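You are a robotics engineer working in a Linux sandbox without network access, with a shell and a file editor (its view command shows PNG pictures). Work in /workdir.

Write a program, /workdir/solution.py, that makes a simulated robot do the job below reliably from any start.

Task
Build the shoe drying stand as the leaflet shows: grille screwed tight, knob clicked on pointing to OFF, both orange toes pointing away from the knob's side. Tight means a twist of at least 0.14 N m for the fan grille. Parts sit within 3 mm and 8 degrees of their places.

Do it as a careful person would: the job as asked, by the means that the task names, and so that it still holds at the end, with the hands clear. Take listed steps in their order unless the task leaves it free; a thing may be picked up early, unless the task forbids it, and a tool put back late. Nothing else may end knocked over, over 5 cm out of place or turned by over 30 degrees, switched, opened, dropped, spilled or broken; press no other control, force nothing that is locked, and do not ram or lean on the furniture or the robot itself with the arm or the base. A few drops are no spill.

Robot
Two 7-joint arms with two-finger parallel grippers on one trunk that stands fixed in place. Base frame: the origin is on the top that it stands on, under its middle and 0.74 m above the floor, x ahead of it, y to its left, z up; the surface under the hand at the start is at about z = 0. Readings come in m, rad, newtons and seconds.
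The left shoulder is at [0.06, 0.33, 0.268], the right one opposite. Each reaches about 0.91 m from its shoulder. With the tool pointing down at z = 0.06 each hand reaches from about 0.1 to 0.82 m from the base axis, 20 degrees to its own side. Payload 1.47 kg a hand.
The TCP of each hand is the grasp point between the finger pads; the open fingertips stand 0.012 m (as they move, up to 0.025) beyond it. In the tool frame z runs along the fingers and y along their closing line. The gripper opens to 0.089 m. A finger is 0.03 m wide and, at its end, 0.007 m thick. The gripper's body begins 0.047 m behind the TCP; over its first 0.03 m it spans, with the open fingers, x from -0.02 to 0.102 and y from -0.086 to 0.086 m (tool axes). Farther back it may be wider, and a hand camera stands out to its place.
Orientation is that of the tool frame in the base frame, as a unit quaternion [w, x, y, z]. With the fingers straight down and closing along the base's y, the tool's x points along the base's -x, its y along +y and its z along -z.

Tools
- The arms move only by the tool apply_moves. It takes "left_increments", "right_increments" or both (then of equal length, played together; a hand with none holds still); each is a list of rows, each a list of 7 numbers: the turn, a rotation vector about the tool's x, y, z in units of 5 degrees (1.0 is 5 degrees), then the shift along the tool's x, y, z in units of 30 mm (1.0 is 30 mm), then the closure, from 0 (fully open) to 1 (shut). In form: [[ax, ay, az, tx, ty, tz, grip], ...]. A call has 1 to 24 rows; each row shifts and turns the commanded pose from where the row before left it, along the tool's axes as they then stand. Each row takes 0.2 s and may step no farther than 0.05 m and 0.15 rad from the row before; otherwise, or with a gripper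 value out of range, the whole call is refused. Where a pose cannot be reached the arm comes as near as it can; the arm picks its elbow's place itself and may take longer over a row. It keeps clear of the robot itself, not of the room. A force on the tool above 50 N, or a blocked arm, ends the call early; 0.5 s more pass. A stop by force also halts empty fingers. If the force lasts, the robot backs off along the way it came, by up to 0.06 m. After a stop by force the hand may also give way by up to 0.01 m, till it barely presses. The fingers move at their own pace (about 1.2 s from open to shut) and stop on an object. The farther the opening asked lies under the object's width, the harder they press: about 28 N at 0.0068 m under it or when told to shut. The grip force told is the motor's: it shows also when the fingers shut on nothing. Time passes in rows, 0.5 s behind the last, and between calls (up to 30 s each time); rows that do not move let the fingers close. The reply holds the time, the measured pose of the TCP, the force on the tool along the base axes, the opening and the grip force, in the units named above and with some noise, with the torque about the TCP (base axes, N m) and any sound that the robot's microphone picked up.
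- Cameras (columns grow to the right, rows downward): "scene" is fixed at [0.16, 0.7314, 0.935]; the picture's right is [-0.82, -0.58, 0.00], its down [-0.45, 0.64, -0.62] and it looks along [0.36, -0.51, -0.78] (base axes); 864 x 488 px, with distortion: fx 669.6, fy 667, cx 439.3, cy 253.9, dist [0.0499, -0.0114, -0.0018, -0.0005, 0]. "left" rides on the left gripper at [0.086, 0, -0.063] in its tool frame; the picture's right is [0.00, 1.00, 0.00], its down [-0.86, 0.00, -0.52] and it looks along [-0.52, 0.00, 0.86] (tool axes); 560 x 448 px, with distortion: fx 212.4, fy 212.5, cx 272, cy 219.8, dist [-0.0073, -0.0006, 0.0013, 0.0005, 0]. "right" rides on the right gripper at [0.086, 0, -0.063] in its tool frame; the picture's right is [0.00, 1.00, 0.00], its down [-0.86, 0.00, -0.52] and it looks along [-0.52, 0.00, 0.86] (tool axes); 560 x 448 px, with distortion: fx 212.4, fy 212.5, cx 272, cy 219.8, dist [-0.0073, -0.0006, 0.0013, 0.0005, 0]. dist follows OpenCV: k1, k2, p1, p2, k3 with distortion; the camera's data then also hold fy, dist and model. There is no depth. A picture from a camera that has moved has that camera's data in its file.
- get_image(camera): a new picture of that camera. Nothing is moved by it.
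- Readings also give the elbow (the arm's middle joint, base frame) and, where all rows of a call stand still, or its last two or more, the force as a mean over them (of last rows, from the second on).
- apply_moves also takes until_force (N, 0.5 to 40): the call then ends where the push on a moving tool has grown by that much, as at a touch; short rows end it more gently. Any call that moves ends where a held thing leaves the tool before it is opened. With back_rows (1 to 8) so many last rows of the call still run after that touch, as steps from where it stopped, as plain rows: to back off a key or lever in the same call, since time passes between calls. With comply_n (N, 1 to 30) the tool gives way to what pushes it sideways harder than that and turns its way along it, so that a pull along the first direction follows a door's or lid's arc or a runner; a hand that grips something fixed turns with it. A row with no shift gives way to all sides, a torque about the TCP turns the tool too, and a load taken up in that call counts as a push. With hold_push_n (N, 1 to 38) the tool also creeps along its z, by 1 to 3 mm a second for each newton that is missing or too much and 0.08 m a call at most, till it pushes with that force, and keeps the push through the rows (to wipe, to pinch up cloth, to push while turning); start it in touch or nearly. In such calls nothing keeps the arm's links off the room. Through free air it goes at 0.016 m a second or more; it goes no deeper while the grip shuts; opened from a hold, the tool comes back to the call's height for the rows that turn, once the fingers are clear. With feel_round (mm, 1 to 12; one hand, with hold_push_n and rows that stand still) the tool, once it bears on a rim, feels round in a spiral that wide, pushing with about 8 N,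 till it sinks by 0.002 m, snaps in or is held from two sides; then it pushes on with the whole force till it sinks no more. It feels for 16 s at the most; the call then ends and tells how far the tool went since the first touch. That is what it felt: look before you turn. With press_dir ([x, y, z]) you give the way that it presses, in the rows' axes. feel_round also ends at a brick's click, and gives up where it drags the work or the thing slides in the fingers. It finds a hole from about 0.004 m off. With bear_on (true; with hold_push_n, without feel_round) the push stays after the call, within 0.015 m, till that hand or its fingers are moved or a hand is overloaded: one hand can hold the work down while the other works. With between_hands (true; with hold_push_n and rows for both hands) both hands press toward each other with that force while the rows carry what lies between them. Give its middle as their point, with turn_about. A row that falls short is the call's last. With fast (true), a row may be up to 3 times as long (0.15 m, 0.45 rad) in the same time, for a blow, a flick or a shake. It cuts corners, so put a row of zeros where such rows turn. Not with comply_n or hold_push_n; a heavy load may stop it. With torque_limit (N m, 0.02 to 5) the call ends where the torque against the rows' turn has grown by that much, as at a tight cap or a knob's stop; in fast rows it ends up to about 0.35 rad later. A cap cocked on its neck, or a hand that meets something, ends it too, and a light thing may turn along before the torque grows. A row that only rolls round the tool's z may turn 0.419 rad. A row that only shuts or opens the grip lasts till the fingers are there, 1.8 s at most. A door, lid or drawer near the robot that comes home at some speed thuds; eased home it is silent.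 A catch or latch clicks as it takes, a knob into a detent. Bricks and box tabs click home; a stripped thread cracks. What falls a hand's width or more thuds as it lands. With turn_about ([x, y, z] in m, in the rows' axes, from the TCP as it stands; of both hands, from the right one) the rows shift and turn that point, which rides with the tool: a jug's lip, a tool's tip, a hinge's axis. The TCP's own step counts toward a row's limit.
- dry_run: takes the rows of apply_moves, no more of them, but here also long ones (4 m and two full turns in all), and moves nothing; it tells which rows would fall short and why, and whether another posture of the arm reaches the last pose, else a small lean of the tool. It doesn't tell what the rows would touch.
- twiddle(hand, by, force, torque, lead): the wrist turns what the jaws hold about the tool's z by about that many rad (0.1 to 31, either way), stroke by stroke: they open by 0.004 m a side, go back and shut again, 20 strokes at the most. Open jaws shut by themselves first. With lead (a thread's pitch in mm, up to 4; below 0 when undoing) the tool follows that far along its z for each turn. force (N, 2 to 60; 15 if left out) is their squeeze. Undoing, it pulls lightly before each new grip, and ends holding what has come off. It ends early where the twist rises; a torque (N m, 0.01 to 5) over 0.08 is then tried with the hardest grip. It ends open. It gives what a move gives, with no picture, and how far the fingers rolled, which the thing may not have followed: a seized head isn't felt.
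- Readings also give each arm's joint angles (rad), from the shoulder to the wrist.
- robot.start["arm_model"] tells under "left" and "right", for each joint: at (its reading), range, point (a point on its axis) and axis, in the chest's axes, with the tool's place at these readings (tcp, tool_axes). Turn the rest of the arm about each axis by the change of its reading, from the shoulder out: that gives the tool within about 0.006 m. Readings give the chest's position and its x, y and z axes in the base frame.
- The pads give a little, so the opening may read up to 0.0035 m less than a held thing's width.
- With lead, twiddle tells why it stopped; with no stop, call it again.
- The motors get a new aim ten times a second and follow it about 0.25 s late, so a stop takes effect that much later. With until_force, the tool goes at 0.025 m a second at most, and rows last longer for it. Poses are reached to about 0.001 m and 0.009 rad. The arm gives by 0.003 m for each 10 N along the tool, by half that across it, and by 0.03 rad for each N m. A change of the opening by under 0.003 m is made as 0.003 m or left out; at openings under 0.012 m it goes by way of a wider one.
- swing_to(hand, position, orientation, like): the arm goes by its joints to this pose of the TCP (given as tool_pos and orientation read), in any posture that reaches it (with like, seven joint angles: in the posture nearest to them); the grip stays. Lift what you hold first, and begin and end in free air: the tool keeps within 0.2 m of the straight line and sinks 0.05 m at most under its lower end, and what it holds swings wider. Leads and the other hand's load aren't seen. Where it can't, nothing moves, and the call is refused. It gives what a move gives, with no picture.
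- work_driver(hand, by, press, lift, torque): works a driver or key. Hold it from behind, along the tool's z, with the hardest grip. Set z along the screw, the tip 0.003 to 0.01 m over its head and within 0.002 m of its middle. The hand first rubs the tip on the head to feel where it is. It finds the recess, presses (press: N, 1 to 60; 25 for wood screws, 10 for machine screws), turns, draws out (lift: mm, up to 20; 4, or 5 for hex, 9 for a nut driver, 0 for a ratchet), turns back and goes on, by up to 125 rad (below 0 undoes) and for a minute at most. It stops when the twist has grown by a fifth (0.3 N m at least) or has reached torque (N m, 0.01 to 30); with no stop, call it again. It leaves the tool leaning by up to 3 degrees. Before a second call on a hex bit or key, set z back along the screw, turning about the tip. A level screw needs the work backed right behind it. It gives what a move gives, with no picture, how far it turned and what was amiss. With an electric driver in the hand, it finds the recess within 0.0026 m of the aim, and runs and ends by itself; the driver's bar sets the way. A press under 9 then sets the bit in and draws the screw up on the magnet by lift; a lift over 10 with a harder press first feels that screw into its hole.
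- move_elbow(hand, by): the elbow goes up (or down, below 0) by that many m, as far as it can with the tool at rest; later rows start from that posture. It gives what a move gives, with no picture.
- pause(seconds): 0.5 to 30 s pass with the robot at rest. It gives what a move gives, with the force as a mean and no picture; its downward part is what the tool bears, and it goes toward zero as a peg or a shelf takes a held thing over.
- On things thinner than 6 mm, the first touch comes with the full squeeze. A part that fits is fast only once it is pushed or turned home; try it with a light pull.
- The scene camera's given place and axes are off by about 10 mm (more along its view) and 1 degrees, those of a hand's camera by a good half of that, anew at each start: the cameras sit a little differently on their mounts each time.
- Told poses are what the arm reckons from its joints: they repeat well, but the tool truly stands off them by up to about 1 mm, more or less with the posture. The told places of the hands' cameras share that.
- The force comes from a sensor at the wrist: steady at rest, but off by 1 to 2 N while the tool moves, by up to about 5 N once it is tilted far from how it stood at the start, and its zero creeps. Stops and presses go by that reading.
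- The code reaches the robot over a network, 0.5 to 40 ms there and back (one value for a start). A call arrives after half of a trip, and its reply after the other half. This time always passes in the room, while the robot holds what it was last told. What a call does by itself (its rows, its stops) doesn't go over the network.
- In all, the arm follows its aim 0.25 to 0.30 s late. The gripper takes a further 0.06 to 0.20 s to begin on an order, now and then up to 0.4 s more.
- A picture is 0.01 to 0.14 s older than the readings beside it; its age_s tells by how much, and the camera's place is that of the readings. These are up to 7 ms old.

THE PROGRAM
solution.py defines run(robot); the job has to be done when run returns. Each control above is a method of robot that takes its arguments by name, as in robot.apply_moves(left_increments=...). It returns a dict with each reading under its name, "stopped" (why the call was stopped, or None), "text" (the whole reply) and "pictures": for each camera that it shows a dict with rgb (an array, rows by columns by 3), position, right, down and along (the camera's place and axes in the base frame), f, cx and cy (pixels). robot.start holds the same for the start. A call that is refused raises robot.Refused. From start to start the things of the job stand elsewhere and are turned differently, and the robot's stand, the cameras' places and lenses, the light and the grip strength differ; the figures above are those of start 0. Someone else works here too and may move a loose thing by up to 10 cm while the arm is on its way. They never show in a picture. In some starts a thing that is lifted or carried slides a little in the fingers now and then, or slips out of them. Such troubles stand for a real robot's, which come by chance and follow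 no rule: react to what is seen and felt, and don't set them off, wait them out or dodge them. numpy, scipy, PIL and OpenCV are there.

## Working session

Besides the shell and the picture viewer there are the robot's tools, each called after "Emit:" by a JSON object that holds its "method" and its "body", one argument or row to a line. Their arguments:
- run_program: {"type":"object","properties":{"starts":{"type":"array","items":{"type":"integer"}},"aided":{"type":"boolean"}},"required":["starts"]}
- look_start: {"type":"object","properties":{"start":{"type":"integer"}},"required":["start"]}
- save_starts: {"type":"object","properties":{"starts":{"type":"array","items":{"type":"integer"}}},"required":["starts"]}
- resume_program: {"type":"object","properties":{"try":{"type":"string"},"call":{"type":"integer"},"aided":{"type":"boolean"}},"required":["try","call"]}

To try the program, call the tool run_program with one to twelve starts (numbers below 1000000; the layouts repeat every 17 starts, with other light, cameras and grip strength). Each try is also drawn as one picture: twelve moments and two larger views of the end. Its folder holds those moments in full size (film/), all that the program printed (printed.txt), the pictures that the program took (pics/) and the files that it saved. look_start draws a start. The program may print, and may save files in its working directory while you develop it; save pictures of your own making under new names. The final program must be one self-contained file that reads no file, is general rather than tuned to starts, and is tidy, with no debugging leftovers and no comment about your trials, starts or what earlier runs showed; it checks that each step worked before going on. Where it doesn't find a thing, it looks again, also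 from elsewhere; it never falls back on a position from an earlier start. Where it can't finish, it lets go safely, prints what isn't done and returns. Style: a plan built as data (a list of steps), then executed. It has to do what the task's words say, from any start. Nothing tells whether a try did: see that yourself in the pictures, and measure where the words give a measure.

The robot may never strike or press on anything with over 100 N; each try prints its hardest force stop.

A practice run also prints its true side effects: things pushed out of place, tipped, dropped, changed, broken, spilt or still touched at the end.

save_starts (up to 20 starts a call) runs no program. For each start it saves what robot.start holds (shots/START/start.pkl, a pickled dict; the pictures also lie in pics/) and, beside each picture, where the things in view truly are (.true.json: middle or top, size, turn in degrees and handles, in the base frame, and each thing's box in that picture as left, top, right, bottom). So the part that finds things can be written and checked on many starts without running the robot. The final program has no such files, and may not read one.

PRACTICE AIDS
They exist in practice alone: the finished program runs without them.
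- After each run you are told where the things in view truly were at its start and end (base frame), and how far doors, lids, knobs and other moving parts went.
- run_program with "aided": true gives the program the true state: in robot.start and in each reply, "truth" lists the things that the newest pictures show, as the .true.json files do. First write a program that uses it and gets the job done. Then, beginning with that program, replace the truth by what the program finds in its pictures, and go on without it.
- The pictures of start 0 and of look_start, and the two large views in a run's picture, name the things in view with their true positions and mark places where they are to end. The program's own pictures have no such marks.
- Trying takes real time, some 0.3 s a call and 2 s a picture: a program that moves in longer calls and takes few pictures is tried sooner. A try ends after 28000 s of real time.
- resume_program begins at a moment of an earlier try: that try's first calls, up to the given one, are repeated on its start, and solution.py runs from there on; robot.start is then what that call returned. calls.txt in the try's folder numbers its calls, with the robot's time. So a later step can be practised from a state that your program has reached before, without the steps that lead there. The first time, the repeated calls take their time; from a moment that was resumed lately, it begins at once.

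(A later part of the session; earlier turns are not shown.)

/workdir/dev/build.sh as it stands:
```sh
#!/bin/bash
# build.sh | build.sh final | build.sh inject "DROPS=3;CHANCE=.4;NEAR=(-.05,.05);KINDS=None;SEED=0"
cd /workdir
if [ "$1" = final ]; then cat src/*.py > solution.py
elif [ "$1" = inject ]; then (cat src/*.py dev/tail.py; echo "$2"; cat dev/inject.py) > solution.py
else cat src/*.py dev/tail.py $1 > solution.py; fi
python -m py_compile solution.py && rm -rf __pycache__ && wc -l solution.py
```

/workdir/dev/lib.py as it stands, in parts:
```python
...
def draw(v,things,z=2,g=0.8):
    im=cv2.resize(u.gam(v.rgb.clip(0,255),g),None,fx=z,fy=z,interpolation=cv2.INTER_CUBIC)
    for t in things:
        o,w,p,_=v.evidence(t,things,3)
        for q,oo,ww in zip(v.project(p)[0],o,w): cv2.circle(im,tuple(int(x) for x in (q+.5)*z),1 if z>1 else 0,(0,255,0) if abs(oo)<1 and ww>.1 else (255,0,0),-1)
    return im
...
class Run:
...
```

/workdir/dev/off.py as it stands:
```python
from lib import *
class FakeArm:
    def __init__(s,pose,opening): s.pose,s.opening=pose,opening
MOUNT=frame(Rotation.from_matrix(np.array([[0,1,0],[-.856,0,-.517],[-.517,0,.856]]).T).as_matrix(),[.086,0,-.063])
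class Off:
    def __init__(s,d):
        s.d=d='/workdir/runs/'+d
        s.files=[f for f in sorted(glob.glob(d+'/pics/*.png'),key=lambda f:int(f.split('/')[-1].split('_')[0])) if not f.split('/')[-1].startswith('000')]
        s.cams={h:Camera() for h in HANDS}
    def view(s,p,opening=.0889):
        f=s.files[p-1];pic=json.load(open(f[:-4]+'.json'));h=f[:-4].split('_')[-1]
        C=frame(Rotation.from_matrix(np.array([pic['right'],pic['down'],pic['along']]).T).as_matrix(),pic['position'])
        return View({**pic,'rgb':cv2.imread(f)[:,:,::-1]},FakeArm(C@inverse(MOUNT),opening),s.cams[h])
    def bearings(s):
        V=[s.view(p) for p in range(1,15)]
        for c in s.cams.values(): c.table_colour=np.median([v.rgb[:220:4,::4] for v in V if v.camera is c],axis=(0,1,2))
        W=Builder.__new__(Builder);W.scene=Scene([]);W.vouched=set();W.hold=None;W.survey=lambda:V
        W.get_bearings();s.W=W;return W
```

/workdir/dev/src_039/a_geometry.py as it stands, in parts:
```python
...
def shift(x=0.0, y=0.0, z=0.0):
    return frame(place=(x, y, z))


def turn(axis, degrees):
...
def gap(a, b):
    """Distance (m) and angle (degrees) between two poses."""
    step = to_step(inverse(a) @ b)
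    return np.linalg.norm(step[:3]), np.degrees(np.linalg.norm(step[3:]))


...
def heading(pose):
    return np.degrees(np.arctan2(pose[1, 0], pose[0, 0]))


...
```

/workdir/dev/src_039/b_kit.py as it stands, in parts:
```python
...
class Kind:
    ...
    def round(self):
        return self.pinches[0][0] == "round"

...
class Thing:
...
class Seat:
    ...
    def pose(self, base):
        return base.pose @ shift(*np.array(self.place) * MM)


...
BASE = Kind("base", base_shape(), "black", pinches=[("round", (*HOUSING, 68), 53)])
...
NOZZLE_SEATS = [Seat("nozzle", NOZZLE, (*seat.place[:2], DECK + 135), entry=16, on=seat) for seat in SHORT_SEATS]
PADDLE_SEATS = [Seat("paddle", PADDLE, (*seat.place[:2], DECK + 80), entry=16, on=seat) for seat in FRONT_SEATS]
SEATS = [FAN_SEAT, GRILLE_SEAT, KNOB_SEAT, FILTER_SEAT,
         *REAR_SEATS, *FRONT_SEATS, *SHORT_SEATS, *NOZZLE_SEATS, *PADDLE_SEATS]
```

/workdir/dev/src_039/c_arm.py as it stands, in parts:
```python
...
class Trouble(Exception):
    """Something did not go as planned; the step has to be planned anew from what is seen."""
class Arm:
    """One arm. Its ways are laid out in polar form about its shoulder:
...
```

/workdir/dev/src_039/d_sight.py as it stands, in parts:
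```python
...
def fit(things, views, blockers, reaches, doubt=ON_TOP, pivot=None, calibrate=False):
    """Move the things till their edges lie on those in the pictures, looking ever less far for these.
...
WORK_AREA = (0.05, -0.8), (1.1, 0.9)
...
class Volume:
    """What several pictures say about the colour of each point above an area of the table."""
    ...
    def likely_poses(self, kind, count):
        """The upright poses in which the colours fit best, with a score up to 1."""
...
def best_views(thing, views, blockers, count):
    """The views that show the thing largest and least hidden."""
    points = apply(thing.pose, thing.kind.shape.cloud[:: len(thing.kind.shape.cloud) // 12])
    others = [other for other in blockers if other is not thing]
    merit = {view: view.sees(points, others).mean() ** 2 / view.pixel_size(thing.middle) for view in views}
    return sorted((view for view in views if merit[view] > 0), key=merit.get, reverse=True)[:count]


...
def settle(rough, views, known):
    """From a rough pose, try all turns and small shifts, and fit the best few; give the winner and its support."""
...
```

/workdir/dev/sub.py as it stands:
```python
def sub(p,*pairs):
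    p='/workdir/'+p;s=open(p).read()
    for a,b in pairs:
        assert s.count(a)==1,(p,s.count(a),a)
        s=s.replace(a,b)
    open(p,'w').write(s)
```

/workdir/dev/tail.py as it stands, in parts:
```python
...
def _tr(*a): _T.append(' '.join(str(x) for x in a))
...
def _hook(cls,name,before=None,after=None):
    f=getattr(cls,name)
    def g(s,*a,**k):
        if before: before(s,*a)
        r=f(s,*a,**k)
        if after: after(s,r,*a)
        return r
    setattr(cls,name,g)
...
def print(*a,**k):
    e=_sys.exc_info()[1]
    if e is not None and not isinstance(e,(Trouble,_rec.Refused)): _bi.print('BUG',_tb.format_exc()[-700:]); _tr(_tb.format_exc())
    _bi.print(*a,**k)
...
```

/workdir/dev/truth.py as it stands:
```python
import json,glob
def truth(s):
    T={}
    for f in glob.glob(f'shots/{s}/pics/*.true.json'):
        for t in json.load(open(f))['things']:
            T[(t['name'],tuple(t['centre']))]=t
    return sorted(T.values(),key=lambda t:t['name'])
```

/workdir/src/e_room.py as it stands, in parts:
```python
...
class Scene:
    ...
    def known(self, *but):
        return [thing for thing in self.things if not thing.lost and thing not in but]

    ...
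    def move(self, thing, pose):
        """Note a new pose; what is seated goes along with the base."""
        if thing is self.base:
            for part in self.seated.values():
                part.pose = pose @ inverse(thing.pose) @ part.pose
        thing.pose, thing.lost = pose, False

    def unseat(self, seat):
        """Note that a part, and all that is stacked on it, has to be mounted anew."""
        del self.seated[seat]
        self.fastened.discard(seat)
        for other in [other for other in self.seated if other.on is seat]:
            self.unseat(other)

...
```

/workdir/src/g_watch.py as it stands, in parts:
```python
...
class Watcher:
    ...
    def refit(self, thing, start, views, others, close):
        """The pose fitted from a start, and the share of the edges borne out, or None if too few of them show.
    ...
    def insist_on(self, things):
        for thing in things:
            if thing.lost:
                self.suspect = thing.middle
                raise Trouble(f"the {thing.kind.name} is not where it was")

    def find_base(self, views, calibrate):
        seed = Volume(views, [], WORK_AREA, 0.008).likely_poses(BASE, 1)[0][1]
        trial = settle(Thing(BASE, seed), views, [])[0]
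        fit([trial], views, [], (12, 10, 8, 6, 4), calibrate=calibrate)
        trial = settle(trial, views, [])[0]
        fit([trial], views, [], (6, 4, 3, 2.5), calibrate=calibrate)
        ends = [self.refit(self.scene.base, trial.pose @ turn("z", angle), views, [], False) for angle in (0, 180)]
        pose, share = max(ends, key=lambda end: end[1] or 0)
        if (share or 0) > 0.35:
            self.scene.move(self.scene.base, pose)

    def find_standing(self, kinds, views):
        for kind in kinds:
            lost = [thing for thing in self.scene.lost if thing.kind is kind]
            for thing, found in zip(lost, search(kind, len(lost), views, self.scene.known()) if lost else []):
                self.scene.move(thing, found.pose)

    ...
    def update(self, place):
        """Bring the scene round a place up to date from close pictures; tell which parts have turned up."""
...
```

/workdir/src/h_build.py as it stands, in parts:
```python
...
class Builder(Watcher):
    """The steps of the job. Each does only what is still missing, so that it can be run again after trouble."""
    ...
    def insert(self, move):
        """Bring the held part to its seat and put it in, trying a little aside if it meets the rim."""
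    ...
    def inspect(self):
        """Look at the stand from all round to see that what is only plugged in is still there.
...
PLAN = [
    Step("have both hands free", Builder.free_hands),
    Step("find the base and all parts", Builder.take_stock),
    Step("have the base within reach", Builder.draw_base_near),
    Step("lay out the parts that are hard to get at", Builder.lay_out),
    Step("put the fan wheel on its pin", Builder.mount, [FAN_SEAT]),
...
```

```bash
cd /workdir/dev; cat > /tmp/t5.py <<'EOF'
import sys;sys.path.insert(0,'/workdir/dev')
from off import *
d=sys.argv[1];O=Off(d);W=O.bearings();sc=W.scene
n=len(O.files);V=[O.view(p,.03) for p in range(n-3,n+1)];free=list(sc.parts)
for seat in SEATS:
    p=next(q for q in free if q.kind is seat.kind);free.remove(p);p.pose=seat.pose(sc.base);p.lost=False;sc.seated[seat]=p
print(d,sc.base.pose[:3,3],heading(sc.base.pose))
for s,seed in Volume(V, [], WORK_AREA, 0.008).likely_poses(BASE, 4):
    t,q=settle(Thing(BASE, seed), V, []);fit([t], V, [], (12, 10, 8, 6, 4));t,q=settle(t, V, [])
    print(f'{s:.2f}',seed[:2,3],heading(seed),f'-> {q:.2f}',t.pose[:2,3],round(heading(t.pose)),[round(float(W.refit(sc.base,t.pose@turn('z',a),V,[],False)[1] or 0),2) for a in (0,180)])
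cv2.imwrite(f'/tmp/{d}.png',np.hstack([draw(v,[],1) for v in V])[:,:,::-1])
EOF
export OMP_NUM_THREADS=1 OPENBLAS_NUM_THREADS=1; python /tmp/t5.py 040_start62 > /tmp/o1 & python /tmp/t5.py 041_start66; wait; cat /tmp/o1; python /tmp/t5.py 033_start49; grep -n "^BASE" -A4 ../src/b_kit.py
```

```text
041_start66 [ 0.63 -0.01  0.  ] -9.623703911314074
0.56 [ 0.62 -0.05] -19.999999999999993 -> 0.21 [ 0.59 -0.04] -20 [0.11, 0.08]
0.55 [ 0.53 -0.02] 160.0 -> 0.35 [ 0.53 -0.02] -20 [0.53, 0.09]
0.53 [ 0.58 -0.03] -19.999999999999993 -> 0.35 [ 0.53 -0.02] -20 [0.52, 0.09]
0.47 [0.71 0.35] 50.0 -> 0.22 [0.79 0.35] 83 [0.22, 0.2]
040_start62 [ 0.75 -0.07  0.  ] -1.9832048465105807
0.57 [ 0.64 -0.14] -10.000000000000004 -> 0.22 [ 0.63 -0.12] -7 [0.1, 0.11]
0.56 [ 0.56 -0.12] 170.0 -> 0.37 [ 0.56 -0.12] -7 [0.54, 0.09]
0.53 [ 0.68 -0.18] -59.99999999999999 -> 0.19 [ 0.65 -0.13] -8 [0.1, 0.09]
0.47 [0.36 0.68] -75.00000000000003 -> 0.17 [0.43 0.69] -36 [0.0, 0.0]
033_start49 [ 0.63 -0.01  0.  ] -9.576484596109735
0.57 [ 0.63 -0.06] -24.999999999999986 -> 0.24 [ 0.62 -0.04] -19 [0.1, 0.1]
0.57 [0.49 0.  ] -19.999999999999993 -> 0.35 [ 0.55 -0.02] -19 [0.53, 0.09]
0.57 [ 0.53 -0.02] 165.0 -> 0.35 [ 0.55 -0.02] -19 [0.53, 0.09]
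0.47 [ 0.71 -0.1 ] -55.0 -> 0.17 [ 0.7  -0.07] 161 [0.09, 0.08]
166:BASE = Kind("base", base_shape(), "black", pinches=[("round", (*HOUSING, 68), 53)])
167-BARE_DECK = Kind("deck", Shape([block((-154, 154), (-74, 74), (DECK - 1, DECK))]))
168-FITTINGS = Kind("fittings on the deck", Shape([solid / MM for solid in BASE.shape.solids[1:]]))
169-LEAFLET = Kind("leaflet", leaflet_shape(), spots=[
170-    (apply(turn("x", 62), (x, y, 0)), colour) for x, y, colour in
```

```bash
cd /workdir; cat > /tmp/e4.py <<'EOF'
import sys,re;sys.path.insert(0,'dev')
from sub import sub
s=open('src/g_watch.py').read();a=s.index('    def find_base');b=s.index('    def find_standing')
sub('src/g_watch.py',(s[a:b],'''    def find_base(self, views, calibrate):
        """Try the places that have the base's colour, and judge each by the base and all that is seated on it."""
        base = self.scene.base
        for _, seed in Volume(views, [], WORK_AREA, 0.008).likely_poses(BASE, 3):
            for view in views if calibrate else []:
                view.camera.correction = np.eye(4)
            trial = Thing(BASE, seed)
            for reaches in (12, 10, 8, 6, 4), (6, 4, 3, 2.5):
                trial = settle(trial, views, [])[0]
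                fit([trial], views, [], reaches, calibrate=calibrate)
            fits = [self.refit(base, trial.pose @ turn("z", angle), views, [], close=False) for angle in (0, 180)]
            pose, share = max(fits, key=lambda entry: entry[1] or 0)
            if share and share > 0.35:
                return self.scene.move(base, pose)

'''))
EOF
python /tmp/e4.py
cat > dev/doubt.py <<'EOF'

# practice: trace the duct under a part; make the first inspection doubt a paddle and a nozzle
def _under(s,seat,v):
    d=s.scene.seated[seat];pose,share=s.refit(d,seat.pose(s.scene.base),best_views(d,[v],s.scene.known(d),5),s.scene.known(d),True)
    _tr(f'    UNDER {seat.name} p{_rec.pics}',share and round(share,2),round(gap(pose,seat.pose(s.scene.base))[0]*1000,1))
_hook(Builder,'locate_seated',_under)
_N=[0]
def _inspect(s):
    _N[0]+=1
    if _N[0]<=2:
        seat=[PADDLE_SEATS[1],NOZZLE_SEATS[0]][_N[0]-1];s.suspect=s.scene.seated[seat].middle;s.scene.unseat(seat)
        raise Trouble('practice doubt')
    if _N[0]==3:
        s.scene.move(s.scene.base,shift(.02,.03)@s.scene.base.pose@turn('z',25));s.scene.base.lost=True;s.insist_on([s.scene.base])
    Builder.inspect(s)
PLAN[-2].action=_inspect
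EOF
dev/build.sh dev/doubt.py
```

```text
2415 solution.py
```

Emit:
{"method": "run_program", "body": {
  "starts": [67,132,133,134,135,136],
  "aided": true
}}

```text
start 67: the program ran to its end; ended at 1239 s after 670 calls; force stops 0; side effects: none; picture: runs/043_start67/film.png
truly, at the start (base frame, m): drying stand base middle [0.695, 0.06, 0.039], turned -90.0 degrees; long air duct middle [0.549, 0.146, 0.048], turned -49.0 degrees; long air duct middle [0.555, -0.22, 0.048], turned 64.0 degrees; long air duct middle [0.67, 0.303, 0.048], turned 46.0 degrees; long air duct middle [0.893, -0.075, 0.048], turned -24.0 degrees; short air duct middle [0.602, 0.441, 0.036], turned 3.0 degrees; shoe nozzle middle [0.672, 0.451, 0.029], turned 29.0 degrees; glove paddle middle [0.769, 0.348, 0.04], turned 0.0 degrees; short air duct middle [0.746, -0.229, 0.036], turned 42.0 degrees; shoe nozzle middle [0.614, -0.331, 0.029], turned 135.0 degrees; glove paddle middle [0.872, -0.185, 0.04], turned 104.0 degrees; fan wheel middle [0.406, 0.14, 0.017], turned -95.0 degrees; odor filter middle [0.789, 0.273, 0.023], turned -122.0 degrees; fan grille middle [0.556, -0.142, 0.011], turned 70.0 degrees; timer knob middle [0.572, 0.046, 0.009], turned 58.0 degrees
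truly, at the end (base frame, m): drying stand base middle [0.579, 0.093, 0.039], turned -90.0 degrees; long air duct middle [0.538, 0.223, 0.1], turned 0.0 degrees; long air duct middle [0.625, 0.031, 0.1], turned 90.0 degrees; long air duct middle [0.624, 0.155, 0.1], turned 0.0 degrees; long air duct middle [0.539, -0.037, 0.1], turned 0.0 degrees; short air duct middle [0.624, 0.155, 0.168], turned 0.0 degrees; shoe nozzle middle [0.25, 0.072, 0.029], turned 118.0 degrees; glove paddle middle [0.786, 0.322, 0.04], turned 44.0 degrees; short air duct middle [0.624, 0.031, 0.168], turned 0.0 degrees; shoe nozzle middle [0.638, 0.155, 0.216], turned -90.0 degrees; glove paddle middle [0.329, 0.081, 0.04], turned 144.0 degrees; fan wheel middle [0.546, 0.093, 0.069], turned -51.0 degrees; odor filter middle [0.542, 0.164, 0.075], turned -90.0 degrees; fan grille middle [0.547, 0.093, 0.082], turned 80.0 degrees; timer knob middle [0.534, 0.023, 0.061], turned -89.0 degrees
Trouble at 'put the nozzles on the short ducts, toes away from the knob's side': the left arm stopped in row 6 (left hand): the held thing left the tool
Trouble at 'put the nozzles on the short ducts, toes away from the knob's side': the left arm fell short
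Trouble at 'put the nozzles on the short ducts, toes away from the knob's side': the left arm fell short
Trouble at 'put the nozzles on the short ducts, toes away from the knob's side': the left arm stopped in row 2 (left hand): the force on the tool changed by as much as was asked
Trouble at 'put the nozzles on the short ducts, toes away from the knob's side': the left arm fell short
Trouble at 'have both hands free': the left arm fell short
Trouble at 'have both hands free': the left arm fell short
Trouble at 'have both hands free': the left arm fell short
Trouble at 'have both hands free': the left arm fell short
Trouble at 'have both hands free': the left arm fell short
Trouble at 'have both hands free': the left arm fell short
Trouble at 'have both hands free': the left arm fell short
Trouble at 'have both hands free': the left arm fell short
Not done: have both hands free; find the base and all parts; have the base within reach; lay out the parts that are hard to get at; put the fan wheel on its pin; set the grille on the housing; screw the grille tight; set the knob on its shaft; point the knob to OFF; click the knob on; see that the knob still points to OFF; put the filter in its slot; see that the filter sits straight; put the long ducts on the base; put the short ducts on the rear long ducts; put the nozzles on the short ducts, toes away from the knob's side; put the paddles on the front long ducts; check the stand; take the hands away
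CHECK worst 285.8 mm 54 deg; nozzle [-124.    -1.2   -0.1] yaw 0 tilt 0; paddle [ 142. -210. -132.] yaw 54 tilt 0; paddle [-118. -210. -132.] yaw 54 tilt 0
elbow 0.29 t=1239 cpu 380s calls 669 pics 123

start 132: the program ran to its end; ended at 1113 s after 675 calls; force stops 0; side effects: none; picture: runs/043_start132/film.png
truly, at the start (base frame, m): drying stand base middle [0.683, -0.03, 0.039], turned -92.0 degrees; long air duct middle [0.853, 0.047, 0.048], turned -122.0 degrees; long air duct middle [0.847, -0.116, 0.048], turned -86.0 degrees; long air duct middle [0.584, 0.355, 0.048], turned 66.0 degrees; long air duct middle [0.844, -0.195, 0.048], turned 136.0 degrees; short air duct middle [0.523, 0.075, 0.036], turned 23.0 degrees; shoe nozzle middle [0.735, 0.375, 0.029], turned -170.0 degrees; glove paddle middle [0.717, 0.229, 0.04], turned -79.0 degrees; short air duct middle [0.918, -0.173, 0.036], turned -106.0 degrees; shoe nozzle middle [0.703, -0.36, 0.029], turned 170.0 degrees; glove paddle middle [0.623, -0.488, 0.04], turned -117.0 degrees; fan wheel middle [0.637, 0.275, 0.017], turned -61.0 degrees; odor filter middle [0.702, -0.262, 0.023], turned 106.0 degrees; fan grille middle [0.542, -0.008, 0.011], turned 160.0 degrees; timer knob middle [0.571, -0.253, 0.009], turned -57.0 degrees
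truly, at the end (base frame, m): drying stand base middle [0.593, 0.014, 0.039], turned -90.0 degrees; long air duct middle [0.638, -0.048, 0.1], turned -90.0 degrees; long air duct middle [0.553, -0.116, 0.1], turned -90.0 degrees; long air duct middle [0.638, 0.076, 0.1], turned 90.0 degrees; long air duct middle [0.552, 0.144, 0.1], turned -180.0 degrees; short air duct middle [0.638, 0.076, 0.168], turned 90.0 degrees; shoe nozzle middle [0.653, 0.077, 0.216], turned -89.0 degrees; glove paddle middle [0.552, 0.144, 0.172], turned -90.0 degrees; short air duct middle [0.639, -0.048, 0.168], turned -90.0 degrees; shoe nozzle middle [0.653, -0.049, 0.216], turned -90.0 degrees; glove paddle middle [0.552, -0.115, 0.172], turned -90.0 degrees; fan wheel middle [0.56, 0.015, 0.069], turned -10.0 degrees; odor filter middle [0.556, 0.086, 0.075], turned 90.0 degrees; fan grille middle [0.561, 0.014, 0.082], turned 126.0 degrees; timer knob middle [0.548, -0.056, 0.061], turned -87.0 degrees
Trouble at 'have the base within reach': the base is not where it was
Trouble at 'check the stand': practice doubt
Trouble at 'check the stand': practice doubt
Trouble at 'check the stand': the base is not where it was
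The stand is built.
CHECK worst 1.4 mm 3 deg
elbow 0.28 t=1113 cpu 72s calls 674 pics 126

start 133: the program ran to its end; ended at 1138 s after 662 calls; force stops 0; side effects: none; picture: runs/043_start133/film.png
truly, at the start (base frame, m): drying stand base middle [0.693, -0.014, 0.039], turned -89.0 degrees; long air duct middle [0.664, 0.238, 0.048], turned 53.0 degrees; long air duct middle [0.57, -0.436, 0.048], turned 42.0 degrees; long air duct middle [0.716, 0.327, 0.048], turned 65.0 degrees; long air duct middle [0.695, -0.226, 0.048], turned 139.0 degrees; short air duct middle [0.558, 0.354, 0.036], turned -49.0 degrees; shoe nozzle middle [0.552, -0.154, 0.029], turned -165.0 degrees; glove paddle middle [0.518, 0.18, 0.04], turned 152.0 degrees; short air duct middle [0.496, -0.348, 0.036], turned 59.0 degrees; shoe nozzle middle [0.835, -0.051, 0.029], turned -29.0 degrees; glove paddle middle [0.479, -0.222, 0.04], turned 69.0 degrees; fan wheel middle [0.543, 0.285, 0.017], turned 87.0 degrees; odor filter middle [0.578, 0.19, 0.023], turned -17.0 degrees; fan grille middle [0.476, 0.073, 0.011], turned -20.0 degrees; timer knob middle [0.568, 0.041, 0.009], turned 121.0 degrees
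truly, at the end (base frame, m): drying stand base middle [0.578, -0.027, 0.039], turned -94.0 degrees; long air duct middle [0.546, 0.106, 0.1], turned 87.0 degrees; long air duct middle [0.529, -0.154, 0.1], turned 86.0 degrees; long air duct middle [0.627, 0.032, 0.1], turned -3.0 degrees; long air duct middle [0.62, -0.092, 0.1], turned 86.0 degrees; short air duct middle [0.627, 0.033, 0.168], turned -93.0 degrees; shoe nozzle middle [0.641, 0.032, 0.216], turned -93.0 degrees; glove paddle middle [0.546, 0.106, 0.172], turned 87.0 degrees; short air duct middle [0.62, -0.092, 0.168], turned 86.0 degrees; shoe nozzle middle [0.634, -0.094, 0.216], turned -94.0 degrees; glove paddle middle [0.529, -0.155, 0.172], turned -94.0 degrees; fan wheel middle [0.545, -0.025, 0.069], turned 129.0 degrees; odor filter middle [0.546, 0.047, 0.075], turned -93.0 degrees; fan grille middle [0.546, -0.025, 0.082], turned 1.0 degrees; timer knob middle [0.528, -0.094, 0.061], turned -95.0 degrees
Trouble at 'check the stand': practice doubt
Trouble at 'check the stand': practice doubt
Trouble at 'check the stand': the base is not where it was
The stand is built.
CHECK worst 1.9 mm 1 deg
elbow 0.30 t=1138 cpu 73s calls 661 pics 119

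start 134: the program ran to its end; ended at 910 s after 573 calls; force stops 0; side effects: none; picture: runs/043_start134/film.png
truly, at the start (base frame, m): drying stand base middle [0.631, -0.01, 0.039], turned -9.0 degrees; long air duct middle [0.555, 0.38, 0.048], turned -7.0 degrees; long air duct middle [0.295, -0.01, 0.048], turned -55.0 degrees; long air duct middle [0.44, 0.375, 0.048], turned -81.0 degrees; long air duct middle [0.569, -0.162, 0.048], turned 133.0 degrees; short air duct middle [0.414, 0.095, 0.036], turned -172.0 degrees; shoe nozzle middle [0.379, 0.289, 0.029], turned -147.0 degrees; glove paddle middle [0.231, 0.062, 0.04], turned -85.0 degrees; short air duct middle [0.777, -0.161, 0.036], turned 143.0 degrees; shoe nozzle middle [0.341, -0.34, 0.029], turned 85.0 degrees; glove paddle middle [0.337, -0.105, 0.04], turned -173.0 degrees; fan wheel middle [0.396, 0.191, 0.017], turned 1.0 degrees; odor filter middle [0.682, -0.184, 0.023], turned 55.0 degrees; fan grille middle [0.523, 0.191, 0.011], turned -68.0 degrees; timer knob middle [0.418, -0.037, 0.009], turned 130.0 degrees
truly, at the end (base frame, m): drying stand base middle [0.534, -0.015, 0.039], turned -19.0 degrees; long air duct middle [0.398, -0.009, 0.1], turned -19.0 degrees; long air duct middle [0.49, 0.049, 0.1], turned -20.0 degrees; long air duct middle [0.607, 0.007, 0.1], turned -109.0 degrees; long air duct middle [0.643, -0.096, 0.1], turned 71.0 degrees; short air duct middle [0.49, 0.049, 0.168], turned -110.0 degrees; shoe nozzle middle [0.494, 0.062, 0.216], turned -20.0 degrees; glove paddle middle [0.397, -0.009, 0.172], turned -19.0 degrees; short air duct middle [0.607, 0.007, 0.168], turned 161.0 degrees; shoe nozzle middle [0.611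, 0.021, 0.216], turned -20.0 degrees; glove paddle middle [0.643, -0.096, 0.172], turned 161.0 degrees; fan wheel middle [0.523, -0.045, 0.069], turned -15.0 degrees; odor filter middle [0.455, -0.025, 0.075], turned 161.0 degrees; fan grille middle [0.523, -0.045, 0.082], turned -103.0 degrees; timer knob middle [0.585, -0.081, 0.061], turned -20.0 degrees
Trouble at 'check the stand': practice doubt
Trouble at 'check the stand': practice doubt
Trouble at 'check the stand': the base is not where it was
The stand is built.
CHECK worst 1.8 mm 1 deg
elbow 0.39 t=910 cpu 63s calls 572 pics 111

start 135: the program ran to its end; ended at 1289 s after 747 calls; force stops 0; side effects: none; picture: runs/043_start135/film.png
truly, at the start (base frame, m): drying stand base middle [0.695, 0.06, 0.039], turned -90.0 degrees; long air duct middle [0.549, 0.146, 0.048], turned -49.0 degrees; long air duct middle [0.555, -0.22, 0.048], turned 64.0 degrees; long air duct middle [0.67, 0.303, 0.048], turned 46.0 degrees; long air duct middle [0.893, -0.075, 0.048], turned -24.0 degrees; short air duct middle [0.602, 0.441, 0.036], turned 3.0 degrees; shoe nozzle middle [0.672, 0.451, 0.029], turned 29.0 degrees; glove paddle middle [0.769, 0.348, 0.04], turned 0.0 degrees; short air duct middle [0.746, -0.229, 0.036], turned 42.0 degrees; shoe nozzle middle [0.614, -0.331, 0.029], turned 135.0 degrees; glove paddle middle [0.872, -0.185, 0.04], turned 104.0 degrees; fan wheel middle [0.406, 0.14, 0.017], turned -95.0 degrees; odor filter middle [0.789, 0.273, 0.023], turned -122.0 degrees; fan grille middle [0.556, -0.142, 0.011], turned 70.0 degrees; timer knob middle [0.572, 0.046, 0.009], turned 58.0 degrees
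truly, at the end (base frame, m): drying stand base middle [0.579, 0.098, 0.039], turned -90.0 degrees; long air duct middle [0.539, 0.228, 0.1], turned 0.0 degrees; long air duct middle [0.538, -0.032, 0.1], turned 90.0 degrees; long air duct middle [0.625, 0.16, 0.1], turned 0.0 degrees; long air duct middle [0.624, 0.036, 0.1], turned 0.0 degrees; short air duct middle [0.625, 0.16, 0.168], turned 0.0 degrees; shoe nozzle middle [0.638, 0.036, 0.216], turned -90.0 degrees; glove paddle middle [0.538, -0.032, 0.172], turned -90.0 degrees; short air duct middle [0.624, 0.036, 0.168], turned 0.0 degrees; shoe nozzle middle [0.639, 0.161, 0.216], turned -90.0 degrees; glove paddle middle [0.538, 0.228, 0.172], turned 90.0 degrees; fan wheel middle [0.546, 0.098, 0.069], turned -59.0 degrees; odor filter middle [0.543, 0.169, 0.076], turned -90.0 degrees; fan grille middle [0.547, 0.098, 0.082], turned 72.0 degrees; timer knob middle [0.534, 0.028, 0.061], turned -90.0 degrees
Trouble at 'lay out the parts that are hard to get at': the right arm stopped in row 7 (right hand): the held thing left the tool
Trouble at 'check the stand': practice doubt
Trouble at 'check the stand': practice doubt
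Trouble at 'check the stand': the base is not where it was
The stand is built.
CHECK worst 1.4 mm 1 deg
elbow 0.29 t=1289 cpu 158s calls 746 pics 139

start 136: the program ran to its end; ended at 890 s after 544 calls; force stops 0; side effects: none; picture: runs/043_start136/film.png
truly, at the start (base frame, m): drying stand base middle [0.504, 0.044, 0.039], turned -97.0 degrees; long air duct middle [0.301, 0.311, 0.048], turned 38.0 degrees; long air duct middle [0.218, -0.067, 0.048], turned 143.0 degrees; long air duct middle [0.503, 0.373, 0.048], turned -61.0 degrees; long air duct middle [0.246, -0.208, 0.048], turned 141.0 degrees; short air duct middle [0.447, 0.265, 0.036], turned 178.0 degrees; shoe nozzle middle [0.363, 0.02, 0.029], turned 158.0 degrees; glove paddle middle [0.584, 0.39, 0.04], turned -71.0 degrees; short air duct middle [0.448, -0.169, 0.036], turned -86.0 degrees; shoe nozzle middle [0.466, -0.321, 0.029], turned 21.0 degrees; glove paddle middle [0.334, -0.183, 0.04], turned -9.0 degrees; fan wheel middle [0.412, 0.41, 0.017], turned 48.0 degrees; odor filter middle [0.347, -0.09, 0.023], turned 68.0 degrees; fan grille middle [0.166, 0.112, 0.011], turned 49.0 degrees; timer knob middle [0.312, 0.119, 0.009], turned 160.0 degrees
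truly, at the end (base frame, m): drying stand base middle [0.505, 0.045, 0.039], turned -99.0 degrees; long air duct middle [0.56, 0.099, 0.1], turned -9.0 degrees; long air duct middle [0.444, -0.078, 0.1], turned 81.0 degrees; long air duct middle [0.486, 0.179, 0.1], turned -99.0 degrees; long air duct middle [0.54, -0.024, 0.1], turned 81.0 degrees; short air duct middle [0.54, -0.024, 0.168], turned 171.0 degrees; shoe nozzle middle [0.574, 0.097, 0.216], turned -99.0 degrees; glove paddle middle [0.485, 0.179, 0.172], turned -99.0 degrees; short air duct middle [0.559, 0.099, 0.168], turned -9.0 degrees; shoe nozzle middle [0.554, -0.026, 0.216], turned -99.0 degrees; glove paddle middle [0.444, -0.078, 0.172], turned 81.0 degrees; fan wheel middle [0.473, 0.049, 0.069], turned -1.0 degrees; odor filter middle [0.48, 0.121, 0.075], turned 80.0 degrees; fan grille middle [0.473, 0.05, 0.082], turned 100.0 degrees; timer knob middle [0.449, -0.017, 0.061], turned -98.0 degrees
Trouble at 'set the knob on its shaft': the base is not where it was
Trouble at 'check the stand': practice doubt
Trouble at 'check the stand': practice doubt
Trouble at 'check the stand': the base is not where it was
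The stand is built.
CHECK worst 1.5 mm 1 deg
elbow 0.44 t=890 cpu 50s calls 543 pics 103
```

```bash
cd /workdir; grep -h UNDER runs/043*/trace.txt | awk '{print $(NF-1)"/"$NF}' | tr '\n' ' '; echo; awk '/TROUBLE/{f=1} f' runs/043_start67/trace.txt | cut -c1-260 | head -90
```

```text
0.63/0.4 0.55/1.1 0.85/1.4 0.87/0.2 0.79/0.7 0.79/0.6 0.7/0.4 0.75/0.4 0.88/0.4 None/1.1 0.76/0.6 0.78/1.8 0.82/0.4 0.8/0.9 0.84/0.2 0.78/1.4 0.53/1.3 None/1.2 0.66/0.4 0.54/0.8 0.86/0.3 0.81/1.3 0.78/1.1 0.66/0.4 0.6/0.2 0.57/0.9 None/1.0 0.84/0.6 0.74/0.8 0.72/0.1 0.69/0.5 0.68/0.6 0.89/0.4 
!!! TROUBLE #552 p96 the left arm stopped in row 6 (left hand): the held thing left the tool
LOOK AT [0.68 0.44 0.25]
      refit paddle p100 n4 0.10/361 err=[-13.8  25.6  -0. ] yaw=-55.2 tilt=0
      refit paddle p100 n4 0.17/353 err=[ 1.8 43.9 -0. ] yaw=-51.6 tilt=0
LOOK AT [0.78 0.32 0.04]
NUDGE #571 nozzle left [  0.71   2.06   0.07  -0.17 -20.    29.51] [-0.074  0.031]
!!! TROUBLE #575 p104 the left arm fell short
LOOK AT [0.77 0.35 0.02]
!!! TROUBLE #576 p104 the left arm fell short
NUDGE #584 nozzle left [   0.71    2.22    0.07   -0.23  -20.   -120.65] [-0.074  0.031]
!!! TROUBLE #588 p108 the left arm fell short
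LOOK AT [0.77 0.35 0.02]
NUDGE #598 nozzle left [  0.7    2.35   0.07  -0.54 -40.    59.23] [-0.074  0.031]
    #604 l {'until_force': 6} z=0.1024 F=[-0.2, 1.7, 1.1] M=[-0.23, -0.19, -0.17] w=0.0 force
!!! TROUBLE #604 p113 the left arm stopped in row 2 (left hand): the force on the tool changed by as much as was asked
LOOK AT [0.77 0.35 0.02]
    #605 l {} z=0.1923 F=[0.2, 1.7, -2.1] M=[-0.18, -0.18, -0.17] w=0.0 the held thing left the tool
!!! TROUBLE #605 p113 the left arm stopped in row 3 (left hand): the held thing left the tool
NUDGE #614 nozzle left [  0.71   1.65   0.07  -0.     0.   -30.  ] [-0.074  0.031]
    #621 l {'until_force': 4} z=0.0581 F=[-0.7, 0.5, -0.1] M=[-0.07, -0.09, 0.01] w=0.0 force
    #622 l {'until_force': 15, 'hold_push_n': 4, 'press_dir': [-0.004841826020116969, 0.00534160162087223, 0.9999740116687611]} z=0.0583 F=[0.7, 0.3, 3.2] M=[-0.09, -0.04, 0.01] w=0.0
LOOK AT [0.69 0.38 0.02]
TAKE #633 t=1158.4 nozzle left [  0.61   4.43   0.03   4.21 -49.82   4.83] cost 2.5
    held p123 w=0.0624 err=[-1.1 -0.7  0.2] yaw=176.6 tilt=90 grip [ 23.2 -14.   49.7]
  SETDOWN [  0.49 -52.85   0.05   4.98  39.69  -7.15]
    #646 l {} z=0.169 F=[-2.7, 0.0, -0.5] M=[0.02, -0.29, -0.2] w=0.0617 left hand out of reach, approached as far as the arm can: row 2 (row 2: joint 6, 7 at its end (1 is at the shoulder); short by 0.0
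!!! TROUBLE #646 p123 the left arm fell short
  SETDOWN [  0.49 -52.85   0.05   4.98  39.69  -7.15]
    #647 l {'until_force': 9} z=0.1722 F=[-2.7, 0.0, -0.7] M=[0.03, -0.29, -0.21] w=0.0617 left hand out of reach, approached as far as the arm can: row 1 (row 1: joint 6, 7 at its end (1 is at the shoulder); short by 0.0
    #648 l {'until_force': 9} z=0.1829 F=[-2.4, 0.0, -0.6] M=[0.02, -0.27, -0.18] w=0.0617 left hand out of reach, approached as far as the arm can: row 1 (row 1: joint 6, 7 at its end (1 is at the shoulder); short by 0.0
!!! TROUBLE #648 p123 the left arm fell short
  SETDOWN [  0.49 -52.85   0.05   4.98  39.69  -7.15]
    #649 l {'until_force': 9} z=0.1858 F=[-2.7, -0.2, -0.6] M=[0.04, -0.31, -0.21] w=0.0617 left hand out of reach, approached as far as the arm can: row 1 (row 1: joint 6, 7 at its end (1 is at the shoulder); short by 0.0
    #650 l {'until_force': 9} z=0.1968 F=[-2.5, 0.1, -0.6] M=[0.03, -0.28, -0.18] w=0.0617 left hand out of reach, approached as far as the arm can: row 1 (row 1: joint 6, 7 at its end (1 is at the shoulder); short by 0.0
!!! TROUBLE #650 p123 the left arm fell short
  SETDOWN [  0.49 -52.85   0.05   4.98  39.69  -7.15]
    #651 l {'until_force': 9} z=0.2055 F=[-2.5, -0.1, -0.7] M=[0.06, -0.29, -0.18] w=0.0617 left hand out of reach, approached as far as the arm can: row 2 (row 2: joint 6, 7 at its end (1 is at the shoulder); short by 0.0
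    #652 l {'until_force': 9} z=0.2064 F=[-2.8, 0.0, -0.5] M=[0.01, -0.34, -0.19] w=0.0617 left hand out of reach, approached as far as the arm can: row 1 (row 1: joint 6, 7 at its end (1 is at the shoulder); short by 0.0
!!! TROUBLE #652 p123 the left arm fell short
  SETDOWN [  0.49 -52.85   0.05   4.98  39.69  -7.15]
    #653 l {'until_force': 9} z=0.2153 F=[-2.5, 0.0, -0.5] M=[0.02, -0.3, -0.17] w=0.0617 left hand out of reach, approached as far as the arm can: row 2 (row 2: joint 6, 7 at its end (1 is at the shoulder); short by 0.0
    #654 l {'until_force': 9} z=0.2159 F=[-2.5, 0.1, -0.8] M=[0.02, -0.29, -0.16] w=0.0617 left hand out of reach, approached as far as the arm can: row 1 (row 1: joint 6, 7 at its end (1 is at the shoulder); short by 0.0
!!! TROUBLE #654 p123 the left arm fell short
  SETDOWN [  0.49 -52.85   0.05   4.98  39.69  -7.15]
    #655 l {'until_force': 9} z=0.2182 F=[-2.4, 0.3, -0.8] M=[0.01, -0.28, -0.15] w=0.0617 left hand out of reach, approached as far as the arm can: row 1 (row 1: joint 6, 7 at its end (1 is at the shoulder); short by 0.0
    #656 l {'until_force': 9} z=0.2205 F=[-2.7, 0.1, -0.7] M=[0.03, -0.31, -0.18] w=0.0617 left hand out of reach, approached as far as the arm can: row 1 (row 1: joint 6, 7 at its end (1 is at the shoulder); short by 0.0
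!!! TROUBLE #656 p123 the left arm fell short
  SETDOWN [  0.49 -52.85   0.05   4.98  39.69  -7.15]
    #657 l {'until_force': 9} z=0.2226 F=[-2.6, 0.0, -0.7] M=[0.04, -0.3, -0.18] w=0.0617 left hand out of reach, approached as far as the arm can: row 1 (row 1: joint 6, 7 at its end (1 is at the shoulder); short by 0.0
    #658 l {'until_force': 9} z=0.2247 F=[-2.5, 0.0, -0.5] M=[0.03, -0.3, -0.17] w=0.0617 left hand out of reach, approached as far as the arm can: row 1 (row 1: joint 6, 7 at its end (1 is at the shoulder); short by 0.0
!!! TROUBLE #658 p123 the left arm fell short
  SETDOWN [  0.49 -52.85   0.05   4.98  39.69  -7.15]
    #659 l {'until_force': 9} z=0.2273 F=[-2.5, -0.1, -0.5] M=[0.04, -0.3, -0.16] w=0.0617 left hand out of reach, approached as far as the arm can: row 1 (row 1: joint 6, 7 at its end (1 is at the shoulder); short by 0.0
    #660 l {'until_force': 9} z=0.2296 F=[-2.7, -0.1, -0.7] M=[0.04, -0.32, -0.18] w=0.0617 left hand out of reach, approached as far as the arm can: row 1 (row 1: joint 6, 7 at its end (1 is at the shoulder); short by 0.0
!!! TROUBLE #660 p123 the left arm fell short
  SETDOWN [  0.49 -52.85   0.05   4.98  39.69  -7.15]
    #661 l {'until_force': 9} z=0.2316 F=[-2.2, 0.1, -0.7] M=[0.03, -0.26, -0.14] w=0.0617 left hand out of reach, approached as far as the arm can: row 1 (row 1: joint 6, 7 at its end (1 is at the shoulder); short by 0.0
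    #662 l {'until_force': 9} z=0.2336 F=[-2.4, 0.1, -0.6] M=[0.01, -0.29, -0.15] w=0.0617 left hand out of reach, approached as far as the arm can: row 1 (row 1: joint 6, 7 at its end (1 is at the shoulder); short by 0.0
!!! TROUBLE #662 p123 the left arm fell short
  SETDOWN [  0.49 -52.85   0.05   4.98  39.69  -7.15]
    #663 l {'until_force': 9} z=0.2359 F=[-2.3, 0.1, -0.5] M=[0.01, -0.28, -0.14] w=0.0617 left hand out of reach, approached as far as the arm can: row 1 (row 1: joint 6, 7 at its end (1 is at the shoulder); short by 0.0
    #664 l {'until_force': 9} z=0.2376 F=[-2.6, 0.0, -0.4] M=[0.01, -0.33, -0.17] w=0.0617 left hand out of reach, approached as far as the arm can: row 1 (row 1: joint 6, 7 at its end (1 is at the shoulder); short by 0.0
!!! TROUBLE #664 p123 the left arm fell short
    #665 l {'until_force': 3} z=0.0592 F=[-2.2, 0.0, 0.2] M=[0.05, -0.32, -0.16] w=0.0617 force
    #668 l {} z=0.2419 F=[-2.5, 0.0, -0.2] M=[0.02, -0.31, -0.15] w=0.0763 left hand out of reach, approached as far as the arm can: row 4 (row 4: joint 6, 7 at its end (1 is at the shoulder); short by 0.0
!!! TROUBLE #668 p123 the left arm fell short
    #669 l {} z=0.2432 F=[-2.4, -0.1, -0.2] M=[0.04, -0.3, -0.16] w=0.0763 left hand out of reach, approached as far as the arm can: row 1 (row 1: joint 6, 7 at its end (1 is at the shoulder); short by 0.0
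!!! TROUBLE #669 p123 the left arm fell short
```

View /workdir/runs/043_start67/film.png

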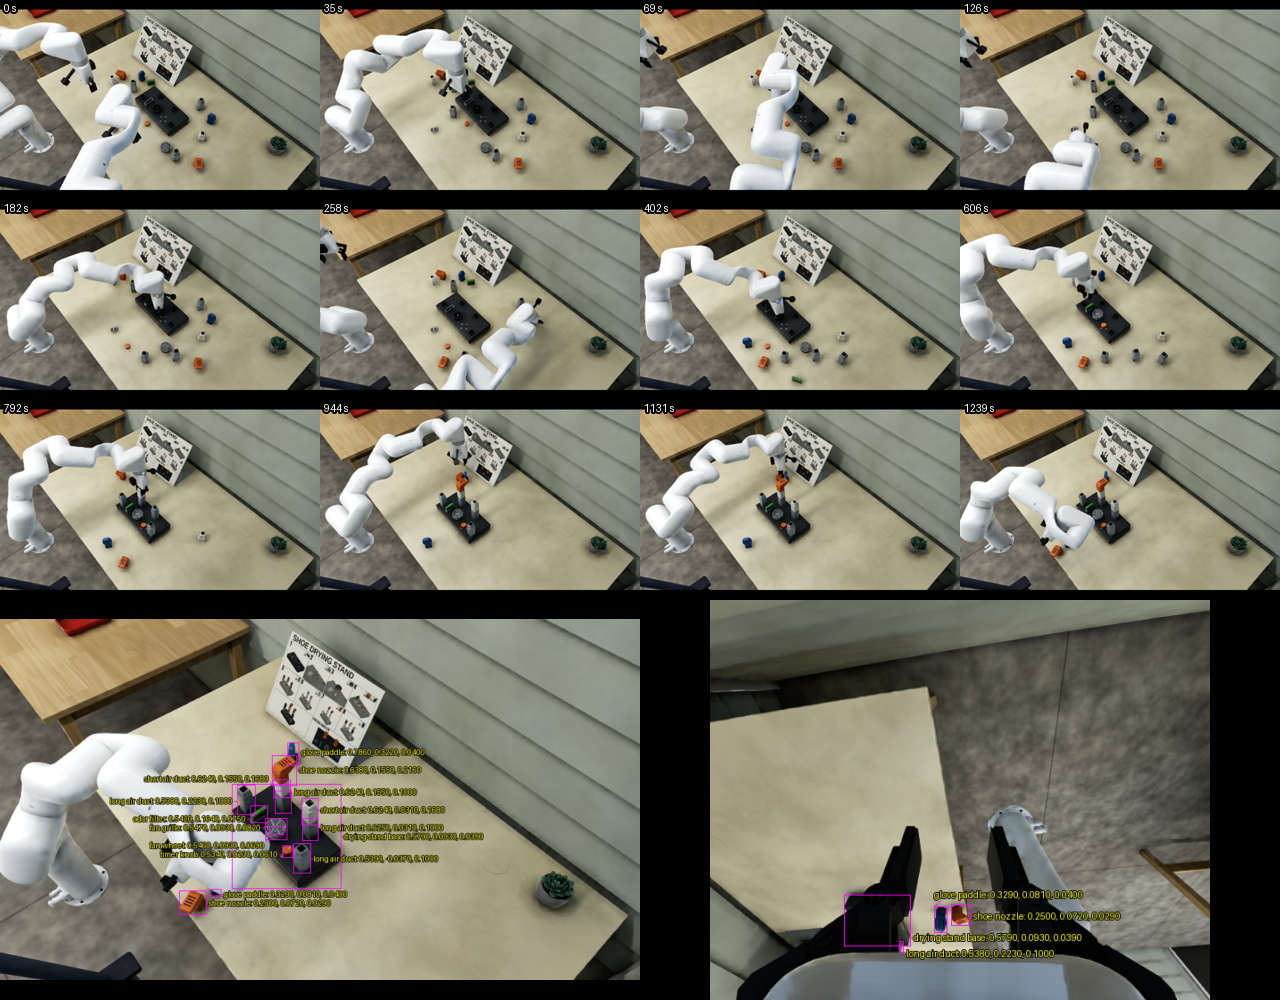

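```bash
cd /workdir; python - <<'EOF'
import pickle,sys
sys.path.insert(0,'dev')
from lib import *
R=Run('043_start67');a=Arm(None,'left',dict(R.start))
for i,(n,kw,r) in enumerate(R.L,1):
    if isinstance(r,str): print(i,n,r);continue
    pics=a.readings['pictures'];a.readings.update(r);a.readings['pictures']=pics
    if 570<=i<=580 or 586<=i<=589 or 620<=i<=648:
        if n=='get_image':continue
        t=[l for l in r['text'].split('\n') if 'short' in l or 'leant' in l]
        print(i,n[:5],len(kw.get('left_increments',[])),a.here,np.array(a.joints),np.array(a.readings['left_elbow'])[2].round(2),*[x[:330] for x in t])
EOF
```

```text
570 apply 13 [  0.69  -0.65   0.2   -0.07  -0.47 135.  ] [ 0.15  0.93 -0.35  0.76  0.28  1.47  2.26] 0.4
572 dry_r 4 [  0.69  -0.65   0.2   -0.07  -0.47 135.  ] [ 0.15  0.93 -0.35  0.76  0.28  1.47  2.26] 0.4
573 apply 15 [  0.71   2.03   0.2   -0.03 -19.81  29.43] [ 0.02  0.61 -0.08  1.39  0.07  0.8   0.48] 0.48
574 apply 3 [  0.71   1.97   0.1   -0.99 -21.01  29.67] [ 0.01  0.74 -0.05  1.49  0.09  0.55  0.45] 0.45
575 apply 1 [  0.71   1.96   0.1   -0.64 -21.53  29.6 ] [ 0.01  0.73 -0.06  1.5   0.09  0.53  0.46] 0.45
576 apply 3 [  0.71   1.97   0.18   0.63 -19.05  29.46] [ 0.04  0.64 -0.09  1.41  0.06  0.76  0.48] 0.47
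578 apply 1 [  0.71   1.94   0.2    0.55 -19.19  29.49] [ 0.04  0.62 -0.09  1.37  0.06  0.82  0.48] 0.48
579 apply 4 [ 0.69  1.58  0.2  -0.08  0.21 45.09] [ 0.02  0.95 -0.12  0.71  0.1   1.49  0.75] 0.4
586 apply 4 [   0.71    2.22    0.2     0.13  -20.14 -120.39] [-0.27  0.62  0.31  1.41 -0.25  0.8  -1.96] 0.48
587 apply 3 [   0.71    2.16    0.1    -0.4   -20.7  -120.64] [-0.26  0.76  0.28  1.5  -0.3   0.56 -1.93] 0.45
588 apply 1 [   0.71    2.07    0.09   -0.67  -20.86 -120.54] [-0.26  0.76  0.28  1.5  -0.3   0.56 -1.93] 0.45
589 apply 3 [   0.71    2.22    0.18   -0.03  -19.16 -120.51] [-0.27  0.65  0.32  1.4  -0.26  0.8  -1.96] 0.47
620 apply 2 [  0.7    1.68   0.07   0.13  -0.39 -29.81] [-0.05  1.04  0.04  0.91 -0.04  1.18 -0.5 ] 0.37
621 apply 9 [  0.71   1.67   0.06   0.13  -0.39 -29.91] [-0.05  1.06  0.04  0.91 -0.04  1.17 -0.5 ] 0.36
622 apply 20 [  0.63   4.58   0.06   0.03  -0.62 -32.71] [-0.11  0.73  0.04  1.49 -0.04  0.91 -0.55] 0.45
623 apply 3 [  0.63   4.6    0.1    0.11  -0.4  -32.72] [-0.12  0.67  0.05  1.46 -0.04  1.01 -0.55] 0.47
624 apply 1 [  0.63   4.6    0.11   0.07  -0.51 -32.37] [-0.12  0.67  0.04  1.46 -0.04  1.01 -0.55] 0.47
625 apply 3 [  0.63   4.6    0.2    0.07  -0.14 -32.37] [-0.11  0.59  0.05  1.31 -0.03  1.24 -0.55] 0.48
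626 apply 15 [   0.63    4.56    0.2    -0.24   -0.33 -135.12] [-0.32  0.61  0.35  1.31 -0.21  1.25 -2.25] 0.48
628 apply 13 [  0.63   4.6    0.2   -0.06   0.15 -45.09] [-0.14  0.6   0.08  1.29 -0.05  1.26 -0.76] 0.48
630 apply 13 [ 0.63  4.41  0.2   0.25 -0.03 45.13] [ 0.05  0.59 -0.18  1.31  0.1   1.25  0.73] 0.48
632 apply 13 [  0.63   4.65   0.2    0.05   0.1  134.85] [ 0.22  0.63 -0.44  1.29  0.27  1.28  2.21] 0.48
634 dry_r 5 [  0.63   4.65   0.2    0.05   0.1  134.85] [ 0.22  0.63 -0.44  1.29  0.27  1.28  2.21] 0.48
635 dry_r 12 [  0.63   4.65   0.2    0.05   0.1  134.85] [ 0.22  0.63 -0.44  1.29  0.27  1.28  2.21] 0.48
636 apply 20 [  0.61   4.39   0.2    3.94 -49.93   4.73] [ 0.53  0.28 -0.7   2.31 -0.39 -0.28  0.52] 0.54
637 apply 3 [  0.61   4.51   0.08   4.41 -49.55   4.85] [ 0.46  0.65 -0.62  2.28 -0.27 -0.58  0.57] 0.48
638 apply 1 [  0.61   4.48   0.08   4.43 -49.55   4.88] [ 0.46  0.65 -0.62  2.28 -0.27 -0.58  0.57] 0.47
640 apply 5 [  0.61   4.39   0.03   4.39 -49.89   5.23] [ 0.43  0.81 -0.57  2.23 -0.2  -0.69  0.58] 0.44
641 apply 1 [  0.61   4.39   0.03   4.39 -49.89   5.23] [ 0.43  0.81 -0.57  2.23 -0.2  -0.69  0.58] 0.44
642 apply 2 [  0.61   4.34   0.05   4.43 -49.89   5.28] [ 0.44  0.75 -0.58  2.25 -0.22 -0.65  0.57] 0.45
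643 apply 3 [  0.61   4.35   0.17   4.47 -49.88   5.39] [ 0.51  0.36 -0.66  2.32 -0.3  -0.36  0.48] 0.53
644 apply 6 [  0.38   4.41   0.17   4.14 -49.91   4.96] [ 1.13 -0.46 -0.81  3.02  0.98 -0.77 -0.74] 0.55
645 apply 16 [  0.3  -52.82   0.17   4.91  39.67  -6.91] [ 0.57  0.65  0.56  1.73  2.89 -1.57 -2.94] 0.47
646 apply 5 [  0.34 -52.76   0.17   4.94  39.61  -7.25] [ 0.78  0.76  0.3   1.46  2.95 -1.65 -3.06] 0.45 left hand out of reach, approached as far as the arm can: row 2 (row 2: joint 6, 7 at its end (1 is at the shoulder); short by 0.03 m and 0.0 rad)
647 apply 2 [  0.34 -52.78   0.17   5.04  39.65  -7.22] [ 0.77  0.75  0.3   1.47  2.95 -1.66 -3.06] 0.45 left hand out of reach, approached as far as the arm can: row 1 (row 1: joint 6, 7 at its end (1 is at the shoulder); short by 0.007 m and 0.0 rad)
648 apply 1 [  0.34 -52.86   0.18   4.94  37.92  -7.22] [ 0.76  0.72  0.31  1.48  2.96 -1.65 -3.06] 0.46 left hand out of reach, approached as far as the arm can: row 1 (row 1: joint 6, 7 at its end (1 is at the shoulder); short by 0.007 m and 0.017 rad)
```

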